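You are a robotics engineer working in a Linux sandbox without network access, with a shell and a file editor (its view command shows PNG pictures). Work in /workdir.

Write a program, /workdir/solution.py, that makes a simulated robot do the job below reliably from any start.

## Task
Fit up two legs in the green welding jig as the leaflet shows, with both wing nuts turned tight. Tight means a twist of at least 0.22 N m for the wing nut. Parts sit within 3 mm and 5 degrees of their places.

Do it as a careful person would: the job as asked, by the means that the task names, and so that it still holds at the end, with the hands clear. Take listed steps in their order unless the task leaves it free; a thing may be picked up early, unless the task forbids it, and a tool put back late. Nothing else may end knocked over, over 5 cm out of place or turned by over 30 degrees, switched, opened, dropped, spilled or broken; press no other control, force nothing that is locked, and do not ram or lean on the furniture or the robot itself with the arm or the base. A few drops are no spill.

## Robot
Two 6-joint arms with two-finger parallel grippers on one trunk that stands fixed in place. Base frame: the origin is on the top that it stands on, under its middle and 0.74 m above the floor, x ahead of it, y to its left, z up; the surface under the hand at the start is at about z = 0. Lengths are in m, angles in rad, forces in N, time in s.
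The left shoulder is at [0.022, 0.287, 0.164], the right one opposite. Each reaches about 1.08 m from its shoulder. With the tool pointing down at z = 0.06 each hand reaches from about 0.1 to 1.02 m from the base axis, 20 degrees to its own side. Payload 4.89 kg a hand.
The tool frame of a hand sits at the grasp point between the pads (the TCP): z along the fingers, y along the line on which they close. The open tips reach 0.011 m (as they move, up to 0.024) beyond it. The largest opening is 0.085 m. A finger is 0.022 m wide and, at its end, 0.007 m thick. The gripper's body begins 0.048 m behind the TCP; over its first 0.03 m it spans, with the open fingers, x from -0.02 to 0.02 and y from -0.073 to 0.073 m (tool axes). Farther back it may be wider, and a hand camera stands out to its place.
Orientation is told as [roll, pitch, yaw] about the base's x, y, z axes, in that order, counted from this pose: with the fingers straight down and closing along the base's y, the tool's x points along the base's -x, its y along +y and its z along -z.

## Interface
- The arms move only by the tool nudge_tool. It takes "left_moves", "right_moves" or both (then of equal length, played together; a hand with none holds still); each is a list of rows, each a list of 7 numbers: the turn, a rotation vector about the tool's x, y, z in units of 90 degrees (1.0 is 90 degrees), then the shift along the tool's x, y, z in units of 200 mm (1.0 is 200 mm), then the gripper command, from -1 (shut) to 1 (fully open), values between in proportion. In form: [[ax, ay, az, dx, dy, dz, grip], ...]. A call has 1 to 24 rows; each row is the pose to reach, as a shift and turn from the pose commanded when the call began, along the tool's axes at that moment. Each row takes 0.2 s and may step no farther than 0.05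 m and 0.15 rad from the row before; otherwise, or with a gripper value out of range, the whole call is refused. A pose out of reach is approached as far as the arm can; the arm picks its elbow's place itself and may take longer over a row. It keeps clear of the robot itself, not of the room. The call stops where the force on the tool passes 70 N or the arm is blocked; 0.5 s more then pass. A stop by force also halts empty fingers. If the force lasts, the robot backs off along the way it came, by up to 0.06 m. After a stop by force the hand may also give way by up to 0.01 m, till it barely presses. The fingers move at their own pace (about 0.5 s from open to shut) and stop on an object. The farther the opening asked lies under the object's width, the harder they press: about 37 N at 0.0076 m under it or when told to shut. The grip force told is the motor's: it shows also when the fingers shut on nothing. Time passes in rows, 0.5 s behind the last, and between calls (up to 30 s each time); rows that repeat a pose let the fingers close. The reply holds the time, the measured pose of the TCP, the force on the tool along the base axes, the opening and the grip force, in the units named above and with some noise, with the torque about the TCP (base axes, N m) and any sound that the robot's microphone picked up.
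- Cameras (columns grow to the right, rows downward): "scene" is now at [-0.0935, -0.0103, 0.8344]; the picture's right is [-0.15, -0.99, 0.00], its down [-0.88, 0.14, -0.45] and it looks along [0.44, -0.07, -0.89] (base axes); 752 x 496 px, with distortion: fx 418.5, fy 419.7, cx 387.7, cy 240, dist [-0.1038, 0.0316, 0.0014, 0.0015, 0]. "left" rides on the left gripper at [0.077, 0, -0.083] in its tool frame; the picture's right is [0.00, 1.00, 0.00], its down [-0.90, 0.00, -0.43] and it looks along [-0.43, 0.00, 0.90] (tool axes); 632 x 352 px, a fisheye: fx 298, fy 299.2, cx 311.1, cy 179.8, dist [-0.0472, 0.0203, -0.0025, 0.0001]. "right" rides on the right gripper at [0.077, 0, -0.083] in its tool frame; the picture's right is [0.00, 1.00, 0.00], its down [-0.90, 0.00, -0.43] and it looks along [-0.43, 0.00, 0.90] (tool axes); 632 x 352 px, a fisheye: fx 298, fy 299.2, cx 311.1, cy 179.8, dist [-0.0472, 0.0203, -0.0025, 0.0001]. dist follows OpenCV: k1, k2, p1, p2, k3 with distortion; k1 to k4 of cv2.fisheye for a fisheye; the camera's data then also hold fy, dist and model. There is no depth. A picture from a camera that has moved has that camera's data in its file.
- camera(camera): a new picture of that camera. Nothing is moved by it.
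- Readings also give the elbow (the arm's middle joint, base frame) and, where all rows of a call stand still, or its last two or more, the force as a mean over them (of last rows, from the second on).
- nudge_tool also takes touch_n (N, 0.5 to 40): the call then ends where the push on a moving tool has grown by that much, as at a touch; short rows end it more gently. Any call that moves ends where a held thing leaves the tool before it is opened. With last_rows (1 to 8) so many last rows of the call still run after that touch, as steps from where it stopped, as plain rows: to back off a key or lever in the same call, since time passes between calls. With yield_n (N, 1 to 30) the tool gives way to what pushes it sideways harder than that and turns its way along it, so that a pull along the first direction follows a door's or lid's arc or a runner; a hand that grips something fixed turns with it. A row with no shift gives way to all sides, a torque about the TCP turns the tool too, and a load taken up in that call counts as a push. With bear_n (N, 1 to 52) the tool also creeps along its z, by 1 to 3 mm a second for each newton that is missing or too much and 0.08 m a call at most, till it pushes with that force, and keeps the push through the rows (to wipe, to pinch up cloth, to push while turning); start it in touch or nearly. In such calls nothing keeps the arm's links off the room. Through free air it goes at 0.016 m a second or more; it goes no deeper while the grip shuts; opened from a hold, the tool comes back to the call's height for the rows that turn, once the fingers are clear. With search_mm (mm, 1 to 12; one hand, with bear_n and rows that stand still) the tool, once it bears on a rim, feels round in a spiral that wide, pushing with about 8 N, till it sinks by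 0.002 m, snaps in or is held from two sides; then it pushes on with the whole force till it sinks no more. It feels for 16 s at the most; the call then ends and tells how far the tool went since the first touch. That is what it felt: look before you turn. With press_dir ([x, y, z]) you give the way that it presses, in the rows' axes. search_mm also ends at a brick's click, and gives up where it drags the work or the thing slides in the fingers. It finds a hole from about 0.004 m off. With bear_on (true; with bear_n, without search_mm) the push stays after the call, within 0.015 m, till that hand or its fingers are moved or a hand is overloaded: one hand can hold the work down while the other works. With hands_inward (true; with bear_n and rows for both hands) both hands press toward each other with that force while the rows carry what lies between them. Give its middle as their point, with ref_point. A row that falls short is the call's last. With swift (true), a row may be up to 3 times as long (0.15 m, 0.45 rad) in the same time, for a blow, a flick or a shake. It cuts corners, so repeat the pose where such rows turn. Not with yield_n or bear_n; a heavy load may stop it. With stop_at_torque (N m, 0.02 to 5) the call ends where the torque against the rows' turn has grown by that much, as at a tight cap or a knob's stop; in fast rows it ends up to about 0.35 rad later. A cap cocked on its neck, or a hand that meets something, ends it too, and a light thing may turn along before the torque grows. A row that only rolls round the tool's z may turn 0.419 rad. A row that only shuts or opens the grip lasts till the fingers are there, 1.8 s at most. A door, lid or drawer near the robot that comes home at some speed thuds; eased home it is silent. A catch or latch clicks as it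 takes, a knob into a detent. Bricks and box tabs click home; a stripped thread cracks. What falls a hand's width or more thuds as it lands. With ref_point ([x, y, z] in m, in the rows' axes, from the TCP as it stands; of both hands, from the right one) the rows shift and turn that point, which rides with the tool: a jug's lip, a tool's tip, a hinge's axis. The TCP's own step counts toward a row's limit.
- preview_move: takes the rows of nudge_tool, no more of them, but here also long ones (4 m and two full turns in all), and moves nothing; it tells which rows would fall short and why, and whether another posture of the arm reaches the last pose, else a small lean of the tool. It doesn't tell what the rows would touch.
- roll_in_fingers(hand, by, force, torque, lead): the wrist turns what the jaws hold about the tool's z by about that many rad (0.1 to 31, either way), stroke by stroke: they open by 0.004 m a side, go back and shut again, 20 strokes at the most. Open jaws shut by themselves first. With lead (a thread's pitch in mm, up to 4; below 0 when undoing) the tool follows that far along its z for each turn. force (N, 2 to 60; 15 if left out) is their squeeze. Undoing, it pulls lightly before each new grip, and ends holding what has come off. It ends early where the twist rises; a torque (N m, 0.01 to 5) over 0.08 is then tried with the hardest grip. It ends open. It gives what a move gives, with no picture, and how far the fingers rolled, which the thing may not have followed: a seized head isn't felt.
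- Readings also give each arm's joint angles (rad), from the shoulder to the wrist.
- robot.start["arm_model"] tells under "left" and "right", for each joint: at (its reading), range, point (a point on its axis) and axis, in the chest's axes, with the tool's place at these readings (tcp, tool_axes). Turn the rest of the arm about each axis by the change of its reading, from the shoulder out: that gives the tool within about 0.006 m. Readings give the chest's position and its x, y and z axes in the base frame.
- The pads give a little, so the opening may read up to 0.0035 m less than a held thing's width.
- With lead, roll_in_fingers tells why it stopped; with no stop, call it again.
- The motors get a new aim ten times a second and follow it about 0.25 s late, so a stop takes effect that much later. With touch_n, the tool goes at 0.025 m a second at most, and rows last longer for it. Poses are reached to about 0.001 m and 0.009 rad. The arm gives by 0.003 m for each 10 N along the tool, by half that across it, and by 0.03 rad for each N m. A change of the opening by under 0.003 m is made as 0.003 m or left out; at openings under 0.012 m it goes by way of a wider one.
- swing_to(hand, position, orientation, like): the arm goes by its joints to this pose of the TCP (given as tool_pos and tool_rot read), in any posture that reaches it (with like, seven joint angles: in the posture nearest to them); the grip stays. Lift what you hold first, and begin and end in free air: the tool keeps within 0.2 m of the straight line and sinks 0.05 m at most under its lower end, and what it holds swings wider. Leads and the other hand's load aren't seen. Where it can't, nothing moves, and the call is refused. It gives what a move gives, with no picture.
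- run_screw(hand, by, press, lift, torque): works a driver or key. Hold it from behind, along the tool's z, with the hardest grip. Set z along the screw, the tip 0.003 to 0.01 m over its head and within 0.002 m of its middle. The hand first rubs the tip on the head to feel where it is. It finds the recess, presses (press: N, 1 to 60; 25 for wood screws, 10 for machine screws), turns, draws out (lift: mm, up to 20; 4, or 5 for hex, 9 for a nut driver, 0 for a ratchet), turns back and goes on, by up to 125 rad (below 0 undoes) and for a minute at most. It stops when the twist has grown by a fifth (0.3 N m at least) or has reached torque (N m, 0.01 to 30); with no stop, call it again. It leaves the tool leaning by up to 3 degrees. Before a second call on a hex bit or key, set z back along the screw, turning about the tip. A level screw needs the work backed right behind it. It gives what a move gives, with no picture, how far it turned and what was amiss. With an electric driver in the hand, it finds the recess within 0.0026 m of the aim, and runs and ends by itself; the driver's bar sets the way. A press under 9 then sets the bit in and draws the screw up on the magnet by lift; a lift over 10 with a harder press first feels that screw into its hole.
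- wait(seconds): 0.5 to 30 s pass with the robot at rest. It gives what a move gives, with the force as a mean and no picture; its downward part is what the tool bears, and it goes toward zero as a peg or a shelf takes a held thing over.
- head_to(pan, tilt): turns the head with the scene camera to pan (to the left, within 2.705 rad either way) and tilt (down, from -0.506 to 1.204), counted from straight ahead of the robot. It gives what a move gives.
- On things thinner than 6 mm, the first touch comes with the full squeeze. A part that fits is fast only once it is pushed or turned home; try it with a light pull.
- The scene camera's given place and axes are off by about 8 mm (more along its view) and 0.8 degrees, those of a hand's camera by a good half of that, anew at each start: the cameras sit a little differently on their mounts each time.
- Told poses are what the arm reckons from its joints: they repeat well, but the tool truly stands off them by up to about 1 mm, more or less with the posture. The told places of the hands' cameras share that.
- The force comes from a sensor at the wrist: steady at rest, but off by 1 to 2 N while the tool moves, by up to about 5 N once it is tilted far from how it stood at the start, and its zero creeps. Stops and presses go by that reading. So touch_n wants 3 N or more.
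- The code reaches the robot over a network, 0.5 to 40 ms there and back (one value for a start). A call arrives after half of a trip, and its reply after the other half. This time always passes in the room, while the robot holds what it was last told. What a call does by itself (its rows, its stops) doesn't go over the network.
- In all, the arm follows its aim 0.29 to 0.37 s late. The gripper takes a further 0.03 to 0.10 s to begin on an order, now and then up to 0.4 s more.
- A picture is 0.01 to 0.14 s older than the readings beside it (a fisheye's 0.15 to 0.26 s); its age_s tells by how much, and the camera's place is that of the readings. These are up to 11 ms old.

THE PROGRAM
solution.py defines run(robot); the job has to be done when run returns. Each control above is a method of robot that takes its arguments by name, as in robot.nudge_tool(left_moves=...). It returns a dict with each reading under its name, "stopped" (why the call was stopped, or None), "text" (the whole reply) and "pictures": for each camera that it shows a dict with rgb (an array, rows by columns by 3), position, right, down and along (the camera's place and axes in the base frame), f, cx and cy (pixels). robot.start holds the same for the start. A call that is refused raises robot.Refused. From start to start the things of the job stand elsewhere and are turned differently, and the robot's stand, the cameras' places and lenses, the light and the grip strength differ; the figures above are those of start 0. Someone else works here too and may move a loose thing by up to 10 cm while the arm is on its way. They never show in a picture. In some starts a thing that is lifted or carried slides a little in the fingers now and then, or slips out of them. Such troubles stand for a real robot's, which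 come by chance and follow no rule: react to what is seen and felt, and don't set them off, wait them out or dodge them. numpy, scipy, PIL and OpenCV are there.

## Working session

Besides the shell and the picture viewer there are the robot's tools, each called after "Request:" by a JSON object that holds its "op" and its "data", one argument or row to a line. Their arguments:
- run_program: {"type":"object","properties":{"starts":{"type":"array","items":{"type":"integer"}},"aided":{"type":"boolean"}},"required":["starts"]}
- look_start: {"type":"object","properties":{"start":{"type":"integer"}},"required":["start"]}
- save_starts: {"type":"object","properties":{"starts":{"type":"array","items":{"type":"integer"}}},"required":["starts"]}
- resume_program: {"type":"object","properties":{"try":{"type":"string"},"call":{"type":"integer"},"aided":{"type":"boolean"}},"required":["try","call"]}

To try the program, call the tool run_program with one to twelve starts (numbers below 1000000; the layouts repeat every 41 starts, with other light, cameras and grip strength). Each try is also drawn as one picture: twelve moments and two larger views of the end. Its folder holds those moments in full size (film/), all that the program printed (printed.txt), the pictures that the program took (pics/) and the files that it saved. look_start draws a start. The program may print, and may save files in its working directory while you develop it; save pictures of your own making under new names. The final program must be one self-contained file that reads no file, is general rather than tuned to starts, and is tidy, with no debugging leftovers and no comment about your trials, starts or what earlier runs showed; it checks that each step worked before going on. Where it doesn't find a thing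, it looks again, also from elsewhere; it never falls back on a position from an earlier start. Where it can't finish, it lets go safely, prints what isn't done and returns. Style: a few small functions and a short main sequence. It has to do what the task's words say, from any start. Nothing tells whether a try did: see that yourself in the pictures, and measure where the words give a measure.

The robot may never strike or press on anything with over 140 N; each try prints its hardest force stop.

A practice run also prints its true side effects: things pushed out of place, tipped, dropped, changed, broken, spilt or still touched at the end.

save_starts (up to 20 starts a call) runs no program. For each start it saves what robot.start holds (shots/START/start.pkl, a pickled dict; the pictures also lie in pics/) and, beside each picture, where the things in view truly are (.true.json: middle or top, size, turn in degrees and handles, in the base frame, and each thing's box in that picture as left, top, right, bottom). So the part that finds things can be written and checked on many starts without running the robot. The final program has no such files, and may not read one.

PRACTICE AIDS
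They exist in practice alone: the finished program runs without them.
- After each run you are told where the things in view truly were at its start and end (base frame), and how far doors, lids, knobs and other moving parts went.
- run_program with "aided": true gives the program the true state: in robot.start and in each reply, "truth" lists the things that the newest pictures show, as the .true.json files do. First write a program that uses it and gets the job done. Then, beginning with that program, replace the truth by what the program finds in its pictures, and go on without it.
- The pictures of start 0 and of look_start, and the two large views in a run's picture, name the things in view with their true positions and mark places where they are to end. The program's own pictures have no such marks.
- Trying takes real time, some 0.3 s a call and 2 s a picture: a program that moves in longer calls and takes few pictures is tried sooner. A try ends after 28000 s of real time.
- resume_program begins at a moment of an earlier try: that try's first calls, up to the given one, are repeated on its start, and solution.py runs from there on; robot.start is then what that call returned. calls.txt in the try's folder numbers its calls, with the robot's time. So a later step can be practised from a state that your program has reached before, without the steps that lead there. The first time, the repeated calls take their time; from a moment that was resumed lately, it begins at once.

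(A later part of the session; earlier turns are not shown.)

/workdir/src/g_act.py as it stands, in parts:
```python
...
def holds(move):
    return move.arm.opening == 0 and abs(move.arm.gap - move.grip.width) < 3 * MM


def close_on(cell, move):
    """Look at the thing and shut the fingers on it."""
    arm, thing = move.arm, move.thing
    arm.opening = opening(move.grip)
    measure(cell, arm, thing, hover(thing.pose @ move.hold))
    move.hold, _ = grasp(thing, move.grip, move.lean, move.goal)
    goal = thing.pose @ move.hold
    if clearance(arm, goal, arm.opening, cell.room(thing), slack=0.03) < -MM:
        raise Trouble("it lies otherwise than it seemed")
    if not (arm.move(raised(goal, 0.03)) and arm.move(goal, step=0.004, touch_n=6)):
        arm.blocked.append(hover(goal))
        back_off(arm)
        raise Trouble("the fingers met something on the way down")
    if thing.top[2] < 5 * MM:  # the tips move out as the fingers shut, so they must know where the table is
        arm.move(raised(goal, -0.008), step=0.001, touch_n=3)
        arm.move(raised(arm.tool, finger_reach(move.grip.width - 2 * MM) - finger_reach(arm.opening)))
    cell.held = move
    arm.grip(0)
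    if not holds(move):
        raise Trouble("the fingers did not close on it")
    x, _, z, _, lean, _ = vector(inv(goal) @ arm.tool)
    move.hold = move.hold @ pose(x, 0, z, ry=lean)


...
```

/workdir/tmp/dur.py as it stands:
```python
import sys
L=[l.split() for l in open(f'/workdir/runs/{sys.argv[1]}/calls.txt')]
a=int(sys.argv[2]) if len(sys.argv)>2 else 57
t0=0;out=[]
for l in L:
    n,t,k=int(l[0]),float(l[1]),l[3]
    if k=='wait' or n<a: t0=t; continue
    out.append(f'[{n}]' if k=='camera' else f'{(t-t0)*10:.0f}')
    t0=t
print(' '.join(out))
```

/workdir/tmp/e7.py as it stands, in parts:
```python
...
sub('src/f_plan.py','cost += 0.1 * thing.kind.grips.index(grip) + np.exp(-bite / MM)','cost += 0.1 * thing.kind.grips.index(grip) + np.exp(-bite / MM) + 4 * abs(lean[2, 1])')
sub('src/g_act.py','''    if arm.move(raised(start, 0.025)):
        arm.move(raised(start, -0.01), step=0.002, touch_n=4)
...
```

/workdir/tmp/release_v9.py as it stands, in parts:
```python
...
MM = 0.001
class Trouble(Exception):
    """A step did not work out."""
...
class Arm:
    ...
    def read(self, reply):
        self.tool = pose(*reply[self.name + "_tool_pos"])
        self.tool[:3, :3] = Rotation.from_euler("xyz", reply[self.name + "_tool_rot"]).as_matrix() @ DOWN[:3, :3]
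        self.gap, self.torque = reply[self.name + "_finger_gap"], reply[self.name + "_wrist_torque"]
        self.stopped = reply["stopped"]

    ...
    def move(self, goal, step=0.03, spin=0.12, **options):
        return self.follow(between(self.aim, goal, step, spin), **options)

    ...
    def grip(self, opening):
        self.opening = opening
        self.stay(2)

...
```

```bash
cd /workdir; grep -v "nudge_tool$\|wait$\|camera$" runs/063_start16416/calls.txt | head; python3 tmp/dur.py 063_start16416 57; echo; python3 tmp/dur.py 063_start16426 57; cat dev/hook.py | head -60; cat dev/base.py | head -70
```

```text
347 49 [60] 15 [63] 11 23 14 19 35 15 36 23 17 21 18 [76] 17 [79] 50 43 [83] 16 [86] 12 23 13 19 47 43 15 35 23 15 22 25 [100] 25 [103] 202 [106] 52 49 17 [111] 12 23 13 19 56 53 10 18 23 13 23 31 [125] 17 [128] 11 23 13 19 37 15 35 24 21 23 17 [141] 17 [144] 168 23 [148] 29 [151] 11 23 13 19 36 11 17 23 13 23 29 [164] 19 [167] 11 23 17 19 48 15 35 23 21 23 15 [180] 15 [183] 108 [186] 46 [189] 12 23 13 19 43 11 15 24 13 23 57 19 [203] 19 [206] 11 23 13 19 47 41 15 35 23 22 23 15 [220] 15 [223] 47 [226] 54 51 15 [231] 12 23 12 13 22 56 53 27 [241] 24 [244] 23 [247] 33 [250] 40 [253] 108 25 [257] 23 [260] 11 23 20 19 43 11 17 24 13 21 55 [273] 19 [276] 11 23 13 19 56 21 15 35 23 21 21 16 [290] 15 [293] 59 40 52 [298] 16 [301] 12 23 13 19 23 13 35 23 18 21 15 [314] 15 [317] 87 [320] 33 [323] 12 23 13 19 45 11 17 24 15 23 36 [336] 17 [339] 12 23 13 19 49 31 13 22 23 48 13 21 18 [354] 18 [357] 337 [360] 26 [363] 12 23 13 19 55 29 11 17 21 13 19 64 18 [378] 18 [381] 12 23 13 19 51 10 29 61 55 18 45 17 13 55 13 45 17 15 55 15 45 17 15 55 13 45 17 15 55 13 45 17 15 55 13 45 17 13 55 13 45 18 15 55 13 45 17 15 55 13 45 17 15 55 13 45 17 15 55 15 45 17 15 55 13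 45 17 13 14 13 13 13 13 13 21 17 [459] 15 [462] 253 [465] 56 39 [469] 12 23 20 19 53 11 17 24 13 23 81 [482] 48 [485] 12 23 13 19 52 17 11 15 24 13 23 59 [499] 17 [502] 12 23 13 19 50 19 9 25 61 55 13 45 17 15 55 13 45 17 15 55 13 45 17 15 56 15 45 17 15 55 13 45 17 15 55 13 45 18 15 55 12 46 17 15 55 13 45 17 13 55 13 45 17 15 55 15 45 17 15 55 13 45 17 15 55 15 45 17 15 12 13 13 13 13 23 18 [580] 17 [583] 35 [586] 50 47 17 [591] 12 23 13 19 51 45 21 15 35 23 18 21 19 [606] 19 [609] 35 [612] 47 45 [616] 12 23 13 19 47 45 21 15 35 23 16 21 19 [631] 19 [634] 13 53 19

351 59 [60] 17 [63] 11 23 19 18 31 15 35 23 17 22 15 [76] 15 [79] 29 [82] 15 [85] 11 23 12 19 32 15 34 23 17 20 15 [98] 15 [101] 58 25 [105] 17 [108] 11 23 12 19 47 22 15 34 23 21 22 17 [122] 17 [125] 206 11 [129] 21 [132] 11 23 12 13 23 26 [140] 39 [143] 48 46 [147] 31 [150] 31 [153] 171 [156] 51 49 16 [161] 11 22 13 18 55 55 10 11 14 24 12 23 28 [176] 17 [179] 12 22 13 18 55 41 14 38 23 21 20 15 [193] 15 [196] 147 [199] 21 [202] 12 22 15 18 31 10 17 24 13 23 56 21 [216] 14 [219] 12 22 13 18 54 46 31 14 35 23 18 19 17 [234] 17 [237] 83 12 [241] 37 [244] 12 22 13 18 55 27 10 15 24 13 20 29 [258] 15 [261] 11 22 13 18 56 10 15 34 23 17 22 15 [275] 16 [278] 62 35 53 26 [284] 19 [287] 12 22 13 18 55 11 12 36 22 17 20 15 [301] 14 [304] 54 [307] 15 [310] 12 22 13 19 36 15 34 23 17 22 15 [323] 15 [326] 327 [329] 17 [332] 12 22 13 18 27 10 15 23 13 22 99 [345] 43 [348] 12 22 19 19 53 20 11 16 21 13 18 86 17 [363] 15 [366] 11 23 12 19 31 8 30 58 55 19 44 17 12 55 12 45 16 15 55 12 45 16 15 55 12 45 16 15 54 13 44 17 19 54 15 44 17 14 55 12 45 17 12 56 12 46 16 15 55 12 45 16 17 55 12 45 16 15 54 13 45 16 15 54 15 45 16 15 13 13 13 12 13 22 15 [443] 15 [446] 351 [449] 51 49 16 [454] 11 23 13 18 37 12 16 24 13 22 92 [467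] 31 [470] 11 23 19 19 55 20 11 14 23 13 20 60 51 [485] 27 [488] 11 23 12 19 47 44 11 8 25 50 54 19 45 16 15 54 15 44 17 15 54 13 44 17 13 54 13 44 17 14 55 12 45 17 14 55 12 45 16 15 55 12 45 16 15 54 13 44 17 12 55 15 44 17 14 55 12 45 17 14 55 12 45 16 15 54 13 45 16 15 25 12 13 12 13 10 21 15 [568] 15 [571] 45 [574] 17 [577] 11 23 12 19 55 43 14 32 23 52 12 23 17 [592] 17 [595] 58 10 [599] 16 [602] 12 22 13 18 35 15 34 23 17 20 17 [615] 17 [618] 13 45
SHOTS=[]; STATES=[]; SEARCHES=[]; DROP=0; CELL=None
MID={'fixing plate':1.5,'short bar':8,'clamp bridge':10,'wing nut':12,'long bar':60}
def SPY(robot):
    global ROBOT
    ROBOT=Spy(robot)
    old=Arm.look
    def look(a):
        v=old(a); v.index=len(SHOTS); SHOTS.append(dict(tag='look',n=ROBOT.n,arm=a.name,tool=a.tool,gap=a.gap,pic=v.lens,truth=ROBOT.truth)); return v
    Arm.look=look
    return ROBOT
def HOOK(tag,arm,move,views=None):
    if tag=='search':
        SEARCHES.append(dict(kind=move.kind.name,top=move.top,views=[v.index for v in views],known=[(t.kind.name,t.top) for t in CELL.things+CELL.fitted if t.rest and not t.lost]))
        if ROBOT.truth: dbg('SEARCH',move.top,[(t['centre'],t['yaw'],t['tilt'],t['foot_top_z']) for t in ROBOT.things(move.kind.name)])
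        dbg('SEARCHNO',len(SEARCHES)-1)
    if tag=='placed':
        SHOTS[-1].update(tag=tag,kind=move.thing.kind.name,goal=arm.jig@inv(CELL.arms[0].jig)@move.goal)
        if ROBOT.truth and ROBOT.things(move.thing.kind.name):
            c=apply(SHOTS[-1]['goal'],[0,0,MID[move.thing.kind.name]*MM])
            t=min(ROBOT.things(move.thing.kind.name),key=lambda t:norm(t['centre']-c))
            dbg('TRUTH',tag,((t['centre']-c)*1000).round(1),t['yaw'],t['tilt'],t['foot_top_z'])
    if tag=='hover' and DROP and not move.result and CELL.doubt==0 and len(CELL.fitted)>=FIRST and RNG.random()<DROP:
        d=RNG.uniform(-1,1,3)*(0.07,0.09,0.6)*RNG.choice((0.3,1))
        arm.move(raised(arm.aim,0.03)); arm.move(pose(d[0],d[1])@arm.aim@pose(rz=d[2]),touch_n=5)
        ld=arm.load; arm.grip(arm.gap+0.008); arm.grip(0); dbg('DROPPED',d); raise Trouble('dropped for practice')
_free=free_hand
def free_hand(cell):
    _free(cell); STATES.append((ROBOT.n,[(t.kind.name,t.rest in t.kind.rests and t.kind.rests.index(t.rest),t.pose,t.lost,t in cell.fitted) for t in cell.things+cell.fitted]))
    if cell.doubt>0.43: raise SystemError
_run=run
_Cell=Cell
def Cell(r):
    global CELL,RNG,FIRST
    RNG=np.random.default_rng(int(abs(r.start['left_tool_pos'][0])*1e4))
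    FIRST=RNG.choice((0,2,6,8,10))
    CELL=_Cell(r); return CELL
def run(robot):
    try: _run(robot)
    except SystemError: print("gave up")
    finally:
        pickle.dump((SHOTS,{a.name:(a.lens_error,a.jig) for a in CELL.arms},SEARCHES),open('log.pkl','wb'))
        pickle.dump(STATES,open('states.pkl','wb'))
        print('fitted',len(CELL.fitted),'t',ROBOT.last['t'],'calls',ROBOT.n,'MB',resource.getrusage(0).ru_maxrss//1024,'cpu',round(time.process_time()))


import pickle, functools, resource, time
np.set_printoptions(precision=4,suppress=True,linewidth=170)
LOG=open('dev.txt','w')
def dbg(*a): print(*a,file=LOG,flush=True)
class Spy:
    def __init__(s,r): s.r=r; s.start=r.start; s.Refused=r.Refused; s.truth=r.start.get('truth'); s.n=0; s.last=r.start; s.side='left'
    def __getattr__(s,name):
        def call(**kw):
            rep=getattr(s.r,name)(**kw); s.n+=1
            if rep.get('truth'): s.truth=rep['truth']
            if 't' in rep:
                s.last=rep
                side='left' if 'left_moves' in kw or kw.get('hand')=='left' else 'right' if 'right_moves' in kw or kw.get('hand')=='right' else getattr(s,'side','left')
                s.side=side
                extra=[l for l in rep['text'].split('\n') if not l.startswith(('t:','left_','right_','chest','head pan','left joints','right joints'))]
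                dbg(f"#{s.n} t{rep['t']} {name[:5]} {side[0]}",len(kw.get(side+'_moves',[])),{k:v for k,v in kw.items() if 'moves' not in k} or '',rep[side+'_tool_pos'],rep[side+'_tool_rot'],'F',rep[side+'_force'],'T',rep[side+'_wrist_torque'],'gap',rep[side+'_finger_gap'],rep[side+'_grasp_force'],*extra)
            elif name=='preview_move': dbg(f'#{s.n} preview',rep['text'][:160])
            else: dbg(f'#{s.n}',name,kw)
            return rep
        return call
    def things(s,name): return [t for t in s.truth if t['name']==name]
```

View /workdir/runs/063_start16416/film.png

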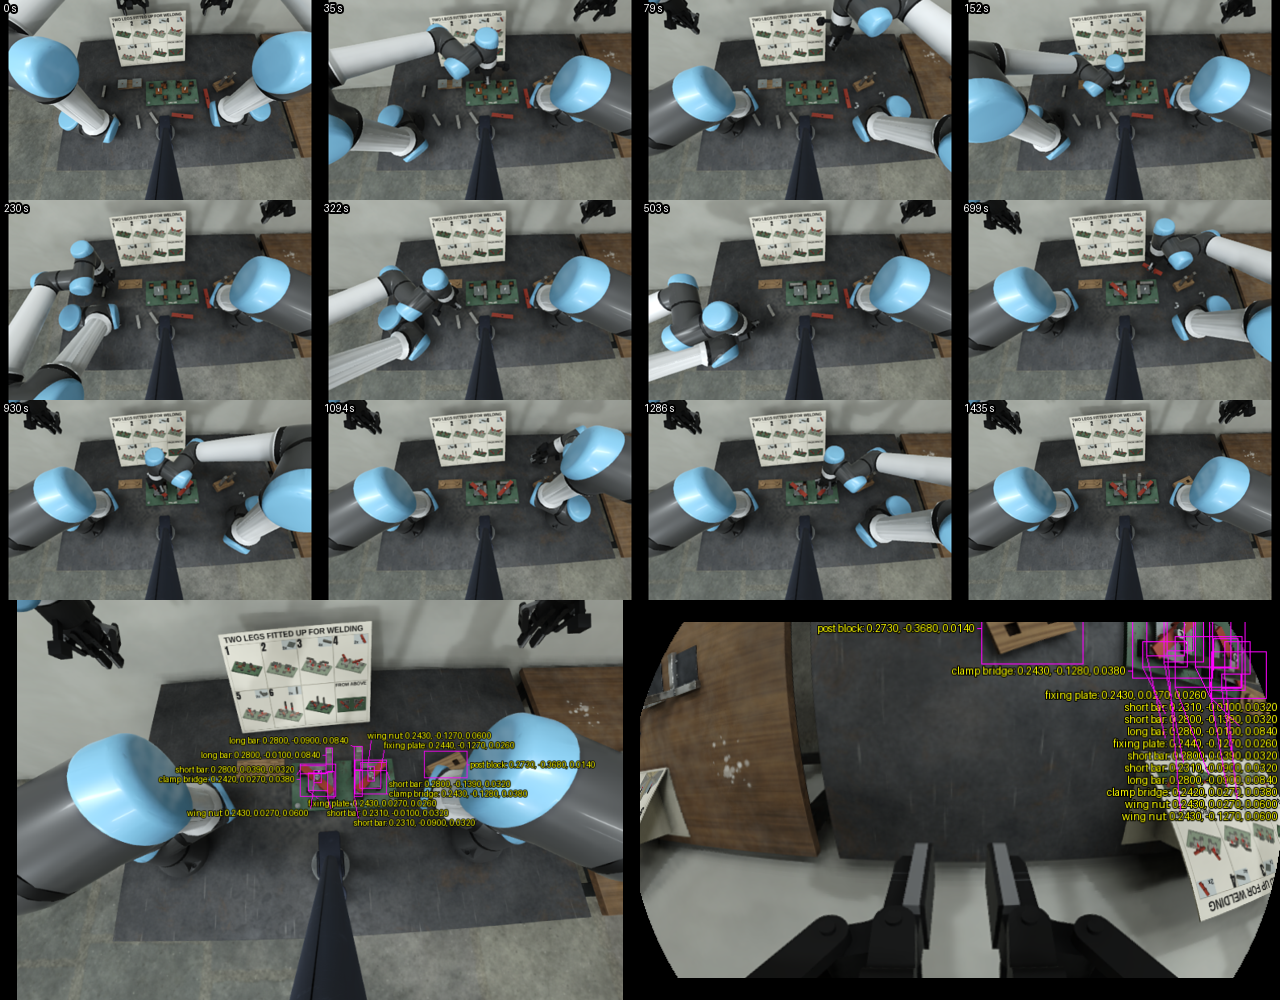

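```bash
cd /workdir && ls runs/061_start8205; cat runs/061_start8205/printed.txt | head -20; wc -l runs/061_start8205/solution.py runs/061_start8205/calls.txt; tail -5 runs/061_start8205/calls.txt; head -c 1500 runs/061_start8205/solution.py; cat build.sh release.sh
```

```text
calls.txt
film
film.png
pics
printed.txt
solution.py
None [('t', 1251.2), ('left_tool_pos', [0.4193, 0.4691, 0.3705]), ('left_force', [-0.4, 0.1, 0.0]), ('left_finger_gap', 0.0211), ('left_grasp_force', 0.0), ('right_tool_pos', [0.1591, -0.2372, 0.0316]), ('right_force', [-0.3, 0.4, -0.1]), ('right_finger_gap', 0.0518), ('right_grasp_force', 0.0)]
None 1251.2 [0.1591, -0.2372, 0.0316] [-0.002, 0.525, 0.888] [-0.3, 0.4, -0.1] [-0.1, -0.06, 0.08] 0.0518
[([0.153, -0.243, 0.008], 141.0, 90)]
None 1252.9 [0.1591, -0.2372, 0.0318] [0.003, 0.517, 0.89] [0.2, 0.2, -0.6] [-0.12, 0.01, 0.02] 0.0
[([0.122, -0.238, 0.008], 67.0, 90)]
    8 runs/061_start8205/solution.py
  548 runs/061_start8205/calls.txt
  556 total
544 1248.9 s nudge_tool
545 1251.2 s nudge_tool
546 1251.2 s camera
547 1252.9 s nudge_tool
548 1252.9 s camera
def run(robot):
    s = robot.start
    print(s.get("stopped"), [(k, s[k]) for k in s if k.endswith(("force", "tool_pos", "gap")) or k == "t"])
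    def show(r): print(r["stopped"], r["t"], r["right_tool_pos"], r["right_tool_rot"], r["right_force"], r["right_wrist_torque"], r["right_finger_gap"])
    show(s)
    print([(t["centre"], t["yaw"], t["tilt"]) for t in robot.camera(camera="right")["truth"] if t["name"] == "wing nut"])
    show(robot.nudge_tool(right_moves=[[0, 0, 0, 0, 0, 0, -1]] * 2))
    print([(t["centre"], t["yaw"], t["tilt"]) for t in robot.camera(camera="right")["truth"] if t["name"] == "wing nut"])
#!/bin/bash
cd /workdir; cat src/*.py $@ > solution.py; python3 -m py_compile solution.py && wc -l solution.py
#!/bin/bash
# final program: sources without the development hooks
cd /workdir; cat src/*.py | grep -v '^ *dbg(\|^ *HOOK(\|SPY(robot)' > solution.py; python3 -m py_compile solution.py && wc -l solution.py
```

```bash
cd /workdir && ./build.sh dev/base.py dev/hook.py
```

```text
1321 solution.py
```

Request:
{"op": "run_program", "data": {
  "starts": [16416],
  "aided": true
}}

```text
start 16416: the program ran to its end; ended at 1362 s after 603 calls; force stops 0; side effects: none; picture: runs/064_start16416/film.png
truly, at the start (base frame, m): fixing plate middle [0.306, 0.249, 0.02], turned -89.0 degrees; short bar middle [0.264, 0.364, 0.008], turned -94.0 degrees; short bar middle [0.084, 0.272, 0.008], turned -58.0 degrees; long bar middle [0.261, -0.341, 0.065], turned -66.0 degrees; clamp bridge middle [0.185, -0.254, 0.01], turned -176.0 degrees; fixing plate middle [0.307, 0.159, 0.02], turned -89.0 degrees; short bar middle [0.068, 0.148, 0.008], turned -79.0 degrees; short bar middle [0.085, 0.061, 0.008], turned -58.0 degrees; long bar middle [0.285, -0.396, 0.065], turned -66.0 degrees; clamp bridge middle [0.089, -0.099, 0.01], turned 81.0 degrees; wing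 nut middle [0.14, -0.306, 0.009], turned 161.0 degrees; wing nut middle [0.203, -0.474, 0.009], turned -128.0 degrees; leaflet middle [0.543, 0.064, 0.133], turned -87.0 degrees; plate stand middle [0.306, 0.204, 0.012], turned -89.0 degrees; post block middle [0.273, -0.369, 0.014], turned -66.0 degrees
truly, at the end (base frame, m): fixing plate middle [0.243, 0.027, 0.026], turned 180.0 degrees; short bar middle [0.231, -0.01, 0.032], turned -90.0 degrees; short bar middle [0.28, -0.139, 0.032], turned 180.0 degrees; long bar middle [0.28, -0.01, 0.084], turned -90.0 degrees; clamp bridge middle [0.243, -0.128, 0.038], turned -45.0 degrees; fixing plate middle [0.244, -0.127, 0.026], turned -180.0 degrees; short bar middle [0.28, 0.039, 0.032], turned 0.0 degrees; short bar middle [0.231, -0.09, 0.032], turned 90.0 degrees; long bar middle [0.28, -0.09, 0.084], turned -90.0 degrees; clamp bridge middle [0.242, 0.027, 0.038], turned 45.0 degrees; wing nut middle [0.243, 0.027, 0.06], turned -19.0 degrees; wing nut middle [0.243, -0.127, 0.06], turned 13.0 degrees; post block middle [0.273, -0.368, 0.014], turned -66.0 degrees
Trouble with a clamp bridge: the left arm did not get through.
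fitted 12 t 1362.0 calls 603 MB 313 cpu 145
```

```bash
cd /workdir && ./release.sh && cmp solution.py tmp/release_v9.py && echo restored; d=$(ls -d runs/*16416 | tail -1); echo $d; grep -n -i "70 N\|too much\|overload\|blocked\|passed" $d/dev.txt | cut -c1-420 | head
```

```text
1238 solution.py
restored
runs/064_start16416
```

```bash
cd /workdir && cat > tmp/probe_state.py <<'E'
def run(robot):
    s = robot.start
    print(s.get("stopped"), [(k, s[k]) for k in s if k.endswith(("force", "tool_pos", "tool_rot", "gap", "torque")) or k == "t"])
E
cp tmp/probe_state.py solution.py; grep -n -B3 -A3 "did not get" runs/064_start16416/dev.txt | cut -c1-250 | head; sed -n '337,354p' runs/063_start16416/calls.txt
```

```text
390-TRUTH placed [-0.5  0.1  0. ] 180.0 90 [0.024, 0.04]
391-MOVE clamp bridge right 0 0.52 [ 0.0891 -0.0978  0.    ] None [-0.  0. -1.]
392-#263 t540.5 nudge l 24  [0.4459, 0.4165, 0.3707] [0.004, -0.009, -0.18] F [0.4, -0.4, 0.9] T [0.06, 0.05, 0.0] gap 0.0217 0.0
393:TROUBLE clamp bridge the left arm did not get through
394-MOVE clamp bridge right 0 0.52 [ 0.0891 -0.0978  0.    ] None [-0.  0. -1.]
395-#264 t542.2 nudge l 4  [0.4198, 0.4696, 0.3706] [0.0, 0.0, 0.0] F [0.0, -0.8, 0.6] T [0.11, -0.03, -0.01] gap 0.0217 0.1
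396-#265 t547.4 nudge r 21  [0.1464, -0.0556, 0.1298] [-0.003, -0.003, 1.416] F [0.5, 0.0, -0.1] T [0.02, 0.08, -0.01] gap 0.0341 0.1
337 686.2 s nudge_tool
338 687.3 s wait
339 687.3 s camera
340 688.5 s nudge_tool
341 690.8 s nudge_tool
342 692.1 s nudge_tool
343 694.0 s nudge_tool
344 698.9 s nudge_tool
345 702.0 s nudge_tool
346 703.3 s nudge_tool
347 705.5 s nudge_tool
348 707.8 s nudge_tool
349 712.6 s nudge_tool
350 713.9 s nudge_tool
351 716.0 s nudge_tool
352 717.8 s nudge_tool
353 718.8 s wait
354 718.8 s camera
```

Request:
{"op": "resume_program", "data": {
  "try": "063_start16416",
  "call": 347
}}

```text
start 16416: the program ran to its end; ended at 705 s after 0 calls; force stops 1, the hardest at 70 N; side effects: fu clamp0 is still touched; picture: runs/065_start16416/film.png
truly, at the start (base frame, m): fixing plate middle [0.306, 0.249, 0.02], turned -89.0 degrees; short bar middle [0.264, 0.364, 0.008], turned -94.0 degrees; short bar middle [0.084, 0.272, 0.008], turned -58.0 degrees; long bar middle [0.261, -0.341, 0.065], turned -66.0 degrees; clamp bridge middle [0.185, -0.254, 0.01], turned -176.0 degrees; fixing plate middle [0.307, 0.159, 0.02], turned -89.0 degrees; short bar middle [0.068, 0.148, 0.008], turned -79.0 degrees; short bar middle [0.085, 0.061, 0.008], turned -58.0 degrees; long bar middle [0.285, -0.396, 0.065], turned -66.0 degrees; clamp bridge middle [0.089, -0.099, 0.01], turned 81.0 degrees; wing nut middle [0.14, -0.306, 0.009], turned 161.0 degrees; wing nut middle [0.203, -0.474, 0.009], turned -128.0 degrees; leaflet middle [0.543, 0.064, 0.133], turned -87.0 degrees; plate stand middle [0.306, 0.204, 0.012], turned -89.0 degrees; post block middle [0.273, -0.369, 0.014], turned -66.0 degrees
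truly, at the end (base frame, m): fixing plate middle [0.243, 0.027, 0.026], turned -180.0 degrees; short bar middle [0.231, -0.01, 0.032], turned -90.0 degrees; short bar middle [0.28, -0.139, 0.032], turned 0.0 degrees; long bar middle [0.261, -0.341, 0.065], turned -66.0 degrees; clamp bridge middle [0.243, -0.126, 0.054], turned -45.0 degrees; fixing plate middle [0.244, -0.127, 0.026], turned 0.0 degrees; short bar middle [0.28, 0.039, 0.032], turned 0.0 degrees; short bar middle [0.231, -0.09, 0.032], turned 90.0 degrees; long bar middle [0.285, -0.396, 0.065], turned -66.0 degrees; clamp bridge middle [0.242, 0.027, 0.038], turned 45.0 degrees; wing nut middle [0.14, -0.306, 0.009], turned 161.0 degrees; wing nut middle [0.203, -0.474, 0.009], turned -128.0 degrees; post block middle [0.273, -0.369, 0.014], turned -66.0 degrees; plate stand middle [0.307, 0.204, 0.012], turned -90.0 degrees; leaflet middle [0.543, 0.064, 0.133], turned -87.0 degrees
stopped in row 8 (right hand): the force on the tool changed by as much as was asked; the commanded pose now lies on the row's line, as far along as the tool got [('t', 705.5), ('left_tool_pos', [0.4197, 0.47, 0.3707]), ('left_tool_rot', [0.0, -0.005, -0.002]), ('left_force', [-0.1, -0.5, 1.4]), ('left_wrist_torque', [0.07, -0.04, 0.0]), ('left_finger_gap', 0.0217), ('left_grasp_force', 0.1), ('right_tool_pos', [0.2433, -0.1266, 0.079]), ('right_tool_rot', [0.0, 0.0, 2.356]), ('right_force', [0.3, -0.4, -1.9]), ('right_wrist_torque', [0.06, 0.07, -0.01]), ('right_finger_gap', 0.022), ('right_grasp_force', 26.6)]
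```

Request:
{"op": "resume_program", "data": {
  "try": "063_start16416",
  "call": 346
}}

```text
start 16416: the program ran to its end; ended at 703 s after 0 calls; force stops 1, the hardest at 70 N; side effects: fu clamp0 is still touched; picture: runs/066_start16416/film.png
truly, at the start (base frame, m): fixing plate middle [0.306, 0.249, 0.02], turned -89.0 degrees; short bar middle [0.264, 0.364, 0.008], turned -94.0 degrees; short bar middle [0.084, 0.272, 0.008], turned -58.0 degrees; long bar middle [0.261, -0.341, 0.065], turned -66.0 degrees; clamp bridge middle [0.185, -0.254, 0.01], turned -176.0 degrees; fixing plate middle [0.307, 0.159, 0.02], turned -89.0 degrees; short bar middle [0.068, 0.148, 0.008], turned -79.0 degrees; short bar middle [0.085, 0.061, 0.008], turned -58.0 degrees; long bar middle [0.285, -0.396, 0.065], turned -66.0 degrees; clamp bridge middle [0.089, -0.099, 0.01], turned 81.0 degrees; wing nut middle [0.14, -0.306, 0.009], turned 161.0 degrees; wing nut middle [0.203, -0.474, 0.009], turned -128.0 degrees; leaflet middle [0.543, 0.064, 0.133], turned -87.0 degrees; plate stand middle [0.306, 0.204, 0.012], turned -89.0 degrees; post block middle [0.273, -0.369, 0.014], turned -66.0 degrees
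truly, at the end (base frame, m): fixing plate middle [0.243, 0.027, 0.026], turned -180.0 degrees; short bar middle [0.231, -0.01, 0.032], turned -90.0 degrees; short bar middle [0.28, -0.139, 0.032], turned 0.0 degrees; long bar middle [0.261, -0.341, 0.065], turned -66.0 degrees; clamp bridge middle [0.243, -0.125, 0.062], turned -45.0 degrees; fixing plate middle [0.244, -0.127, 0.026], turned 0.0 degrees; short bar middle [0.28, 0.039, 0.032], turned 0.0 degrees; short bar middle [0.231, -0.09, 0.032], turned 90.0 degrees; long bar middle [0.285, -0.396, 0.065], turned -66.0 degrees; clamp bridge middle [0.242, 0.027, 0.038], turned 45.0 degrees; wing nut middle [0.14, -0.306, 0.009], turned 161.0 degrees; wing nut middle [0.203, -0.474, 0.009], turned -128.0 degrees; post block middle [0.273, -0.369, 0.014], turned -66.0 degrees; plate stand middle [0.307, 0.204, 0.012], turned -90.0 degrees; leaflet middle [0.543, 0.064, 0.133], turned -87.0 degrees
None [('t', 703.3), ('left_tool_pos', [0.4197, 0.4699, 0.3707]), ('left_tool_rot', [0.0, -0.005, -0.002]), ('left_force', [0.3, -0.4, 1.0]), ('left_wrist_torque', [0.06, 0.01, 0.0]), ('left_finger_gap', 0.0217), ('left_grasp_force', 0.1), ('right_tool_pos', [0.2432, -0.1257, 0.0879]), ('right_tool_rot', [0.0, 0.0, 2.356]), ('right_force', [0.7, -0.6, -1.9]), ('right_wrist_torque', [0.08, 0.11, 0.0]), ('right_finger_gap', 0.022), ('right_grasp_force', 26.6)]
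```

Request:
{"op": "resume_program", "data": {
  "try": "063_start16416",
  "call": 231
}}

```text
start 16416: the program ran to its end; ended at 484 s after 0 calls; force stops 0; side effects: none; picture: runs/067_start16416/film.png
truly, at the start (base frame, m): fixing plate middle [0.306, 0.249, 0.02], turned -89.0 degrees; short bar middle [0.264, 0.364, 0.008], turned -94.0 degrees; short bar middle [0.084, 0.272, 0.008], turned -58.0 degrees; long bar middle [0.261, -0.341, 0.065], turned -66.0 degrees; clamp bridge middle [0.185, -0.254, 0.01], turned -176.0 degrees; fixing plate middle [0.307, 0.159, 0.02], turned -89.0 degrees; short bar middle [0.068, 0.148, 0.008], turned -79.0 degrees; short bar middle [0.085, 0.061, 0.008], turned -58.0 degrees; long bar middle [0.285, -0.396, 0.065], turned -66.0 degrees; clamp bridge middle [0.089, -0.099, 0.01], turned 81.0 degrees; wing nut middle [0.14, -0.306, 0.009], turned 161.0 degrees; wing nut middle [0.203, -0.474, 0.009], turned -128.0 degrees; leaflet middle [0.543, 0.064, 0.133], turned -87.0 degrees; plate stand middle [0.306, 0.204, 0.012], turned -89.0 degrees; post block middle [0.273, -0.369, 0.014], turned -66.0 degrees
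truly, at the end (base frame, m): fixing plate middle [0.243, 0.027, 0.026], turned -180.0 degrees; short bar middle [0.231, -0.01, 0.032], turned -90.0 degrees; short bar middle [0.135, 0.191, 0.008], turned -61.0 degrees; long bar middle [0.261, -0.341, 0.065], turned -66.0 degrees; clamp bridge middle [0.185, -0.254, 0.01], turned -176.0 degrees; fixing plate middle [0.244, -0.127, 0.026], turned 0.0 degrees; short bar middle [0.28, 0.039, 0.032], turned 0.0 degrees; short bar middle [0.231, -0.09, 0.032], turned 90.0 degrees; long bar middle [0.285, -0.396, 0.065], turned -66.0 degrees; clamp bridge middle [0.089, -0.099, 0.01], turned 81.0 degrees; wing nut middle [0.14, -0.306, 0.009], turned 161.0 degrees; wing nut middle [0.203, -0.474, 0.009], turned -128.0 degrees; plate stand middle [0.307, 0.204, 0.012], turned -90.0 degrees; post block middle [0.273, -0.369, 0.014], turned -66.0 degrees
None [('t', 483.9), ('left_tool_pos', [0.098, 0.2533, 0.0828]), ('left_tool_rot', [-0.002, -0.611, 2.127]), ('left_force', [-1.1, -1.8, 1.9]), ('left_wrist_torque', [0.05, -0.21, -0.16]), ('left_finger_gap', 0.0849), ('left_grasp_force', 0.2), ('right_tool_pos', [0.4199, -0.4699, 0.3695]), ('right_tool_rot', [0.0, -0.002, 0.002]), ('right_force', [0.3, -0.2, -0.4]), ('right_wrist_torque', [0.04, 0.07, -0.02]), ('right_finger_gap', 0.0), ('right_grasp_force', 22.0)]
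```

Request:
{"op": "resume_program", "data": {
  "try": "063_start16416",
  "call": 234
}}

```text
start 16416: the program ran to its end; ended at 489 s after 0 calls; force stops 1, the hardest at 70 N; side effects: none; picture: runs/068_start16416/film.png
truly, at the start (base frame, m): fixing plate middle [0.306, 0.249, 0.02], turned -89.0 degrees; short bar middle [0.264, 0.364, 0.008], turned -94.0 degrees; short bar middle [0.084, 0.272, 0.008], turned -58.0 degrees; long bar middle [0.261, -0.341, 0.065], turned -66.0 degrees; clamp bridge middle [0.185, -0.254, 0.01], turned -176.0 degrees; fixing plate middle [0.307, 0.159, 0.02], turned -89.0 degrees; short bar middle [0.068, 0.148, 0.008], turned -79.0 degrees; short bar middle [0.085, 0.061, 0.008], turned -58.0 degrees; long bar middle [0.285, -0.396, 0.065], turned -66.0 degrees; clamp bridge middle [0.089, -0.099, 0.01], turned 81.0 degrees; wing nut middle [0.14, -0.306, 0.009], turned 161.0 degrees; wing nut middle [0.203, -0.474, 0.009], turned -128.0 degrees; leaflet middle [0.543, 0.064, 0.133], turned -87.0 degrees; plate stand middle [0.306, 0.204, 0.012], turned -89.0 degrees; post block middle [0.273, -0.369, 0.014], turned -66.0 degrees
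truly, at the end (base frame, m): fixing plate middle [0.243, 0.027, 0.026], turned -180.0 degrees; short bar middle [0.231, -0.01, 0.032], turned -90.0 degrees; short bar middle [0.135, 0.191, 0.008], turned -61.0 degrees; long bar middle [0.261, -0.341, 0.065], turned -66.0 degrees; clamp bridge middle [0.185, -0.254, 0.01], turned -176.0 degrees; fixing plate middle [0.244, -0.127, 0.026], turned 0.0 degrees; short bar middle [0.28, 0.039, 0.032], turned 0.0 degrees; short bar middle [0.231, -0.09, 0.032], turned 90.0 degrees; long bar middle [0.285, -0.396, 0.065], turned -66.0 degrees; clamp bridge middle [0.089, -0.099, 0.01], turned 81.0 degrees; wing nut middle [0.14, -0.306, 0.009], turned 161.0 degrees; wing nut middle [0.203, -0.474, 0.009], turned -128.0 degrees; plate stand middle [0.307, 0.204, 0.012], turned -90.0 degrees; post block middle [0.273, -0.369, 0.014], turned -66.0 degrees
stopped in row 1 (left hand): the force on the tool passed its limit at 70 N (the readings are from after the stop); the commanded pose is now the measured one [('t', 488.6), ('left_tool_pos', [0.0864, 0.2691, 0.0259]), ('left_tool_rot', [0.002, -0.611, 2.135]), ('left_force', [-0.4, -2.3, 3.3]), ('left_mean force', [-0.54, -3.58, 15.26]), ('left_wrist_torque', [0.14, -0.15, -0.14]), ('left_finger_gap', 0.0), ('left_grasp_force', 21.3), ('right_tool_pos', [0.4198, -0.4701, 0.3695]), ('right_tool_rot', [0.0, -0.002, 0.002]), ('right_force', [0.7, 0.1, -0.4]), ('right_mean force', [0.45, -0.1, -0.5]), ('right_wrist_torque', [0.0, 0.13, -0.01]), ('right_finger_gap', 0.0), ('right_grasp_force', 22.0)]
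```

```bash
cd /workdir && python3 - <<'E'
p='src/g_act.py'; s=open(p).read()
a="""    cell.held = move
    arm.grip(0)
    if not holds(move):
"""
b="""    cell.held = move
    if move.grip.width > 0.03:  # from so wide, tips that shut all the way on nothing would run into the table
        arm.grip(move.grip.width - 5 * MM)
    if arm.gap > move.grip.width - 3 * MM:
        arm.grip(0)
    if not holds(move):
"""
assert s.count(a)==1; open(p,'w').write(s.replace(a,b))
E
./release.sh && cp solution.py tmp/release_v10.py && diff tmp/release_v9.py tmp/release_v10.py; python3 tmp/lint.py
cat > solution.py <<'E'
def run(robot):
    g = 2 * 0.072 / 0.0853 - 1
    r = robot.nudge_tool(left_moves=[[0, 0, 0, 0, 0, 0, g]] * 2)
    print(r["stopped"], r["left_finger_gap"], r["left_force"], r["left_tool_pos"])
E
```

```text
1241 solution.py
1036c1036,1039
<     arm.grip(0)
---
>     if move.grip.width > 0.03:  # from so wide, tips that shut all the way on nothing would run into the table
>         arm.grip(move.grip.width - 5 * MM)
>     if arm.gap > move.grip.width - 3 * MM:
>         arm.grip(0)
big plan_push 24
big close_on 24
no docstring: ['run', '__init__', '__init__', 'read', '__init__']
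```

Request:
{"op": "resume_program", "data": {
  "try": "063_start16416",
  "call": 233
}}

```text
start 16416: the program ran to its end; ended at 489 s after 1 calls; force stops 0; side effects: none; picture: runs/069_start16416/film.png
truly, at the start (base frame, m): fixing plate middle [0.306, 0.249, 0.02], turned -89.0 degrees; short bar middle [0.264, 0.364, 0.008], turned -94.0 degrees; short bar middle [0.084, 0.272, 0.008], turned -58.0 degrees; long bar middle [0.261, -0.341, 0.065], turned -66.0 degrees; clamp bridge middle [0.185, -0.254, 0.01], turned -176.0 degrees; fixing plate middle [0.307, 0.159, 0.02], turned -89.0 degrees; short bar middle [0.068, 0.148, 0.008], turned -79.0 degrees; short bar middle [0.085, 0.061, 0.008], turned -58.0 degrees; long bar middle [0.285, -0.396, 0.065], turned -66.0 degrees; clamp bridge middle [0.089, -0.099, 0.01], turned 81.0 degrees; wing nut middle [0.14, -0.306, 0.009], turned 161.0 degrees; wing nut middle [0.203, -0.474, 0.009], turned -128.0 degrees; leaflet middle [0.543, 0.064, 0.133], turned -87.0 degrees; plate stand middle [0.306, 0.204, 0.012], turned -89.0 degrees; post block middle [0.273, -0.369, 0.014], turned -66.0 degrees
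truly, at the end (base frame, m): fixing plate middle [0.243, 0.027, 0.026], turned -180.0 degrees; short bar middle [0.231, -0.01, 0.032], turned -90.0 degrees; short bar middle [0.135, 0.191, 0.008], turned -61.0 degrees; long bar middle [0.261, -0.341, 0.065], turned -66.0 degrees; clamp bridge middle [0.185, -0.254, 0.01], turned -176.0 degrees; fixing plate middle [0.244, -0.127, 0.026], turned 0.0 degrees; short bar middle [0.28, 0.039, 0.032], turned 0.0 degrees; short bar middle [0.231, -0.09, 0.032], turned 90.0 degrees; long bar middle [0.285, -0.396, 0.065], turned -66.0 degrees; clamp bridge middle [0.089, -0.099, 0.01], turned 81.0 degrees; wing nut middle [0.14, -0.306, 0.009], turned 161.0 degrees; wing nut middle [0.203, -0.474, 0.009], turned -128.0 degrees; plate stand middle [0.307, 0.204, 0.012], turned -90.0 degrees; post block middle [0.273, -0.369, 0.014], turned -66.0 degrees
None 0.0719 [-0.7, -2.1, 2.0] [0.0846, 0.2715, 0.0192]
```

```bash
cd /workdir && ./release.sh && cmp solution.py tmp/release_v10.py && echo restored
```

```text
1241 solution.py
restored
```

```bash
cd /workdir && python3 - <<'E'
p='src/g_act.py'; s=open(p).read()
a="""    if move.grip.width > 0.03:  # from so wide, tips that shut all the way on nothing would run into the table
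        arm.grip(move.grip.width - 5 * MM)
    if arm.gap > move.grip.width - 3 * MM:
        arm.grip(0)
    if not holds(move):
        raise Trouble("the fingers did not close on it")
"""
assert s.count(a)==1; s=s.replace(a,"    squeeze(move)\n")
a="def close_on(cell, move):\n"
b='''def squeeze(move):
    """Shut the fingers. From wide open they first feel for the thing: without it, their tips would hit the table."""
    if move.grip.width > 0.03:
        move.arm.grip(move.grip.width - 5 * MM)
    if move.arm.gap > move.grip.width - 3 * MM:
        move.arm.grip(0)
    if not holds(move):
        raise Trouble("the fingers did not close on it")


'''
assert s.count(a)==1; open(p,'w').write(s.replace(a,b+a))
E
./release.sh && cp solution.py tmp/release_v10.py && diff tmp/release_v9.py tmp/release_v10.py; python3 tmp/lint.py; awk 'length>120' solution.py | wc -l
```

```text
1246 solution.py
1018a1019,1028
> def squeeze(move):
>     """Shut the fingers. From wide open they first feel for the thing: without it, their tips would hit the table."""
>     if move.grip.width > 0.03:
>         move.arm.grip(move.grip.width - 5 * MM)
>     if move.arm.gap > move.grip.width - 3 * MM:
>         move.arm.grip(0)
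>     if not holds(move):
>         raise Trouble("the fingers did not close on it")
> 
> 
1036,1038c1046
<     arm.grip(0)
<     if not holds(move):
<         raise Trouble("the fingers did not close on it")
---
>     squeeze(move)
big plan_push 24
no docstring: ['run', '__init__', '__init__', 'read', '__init__']
0
```

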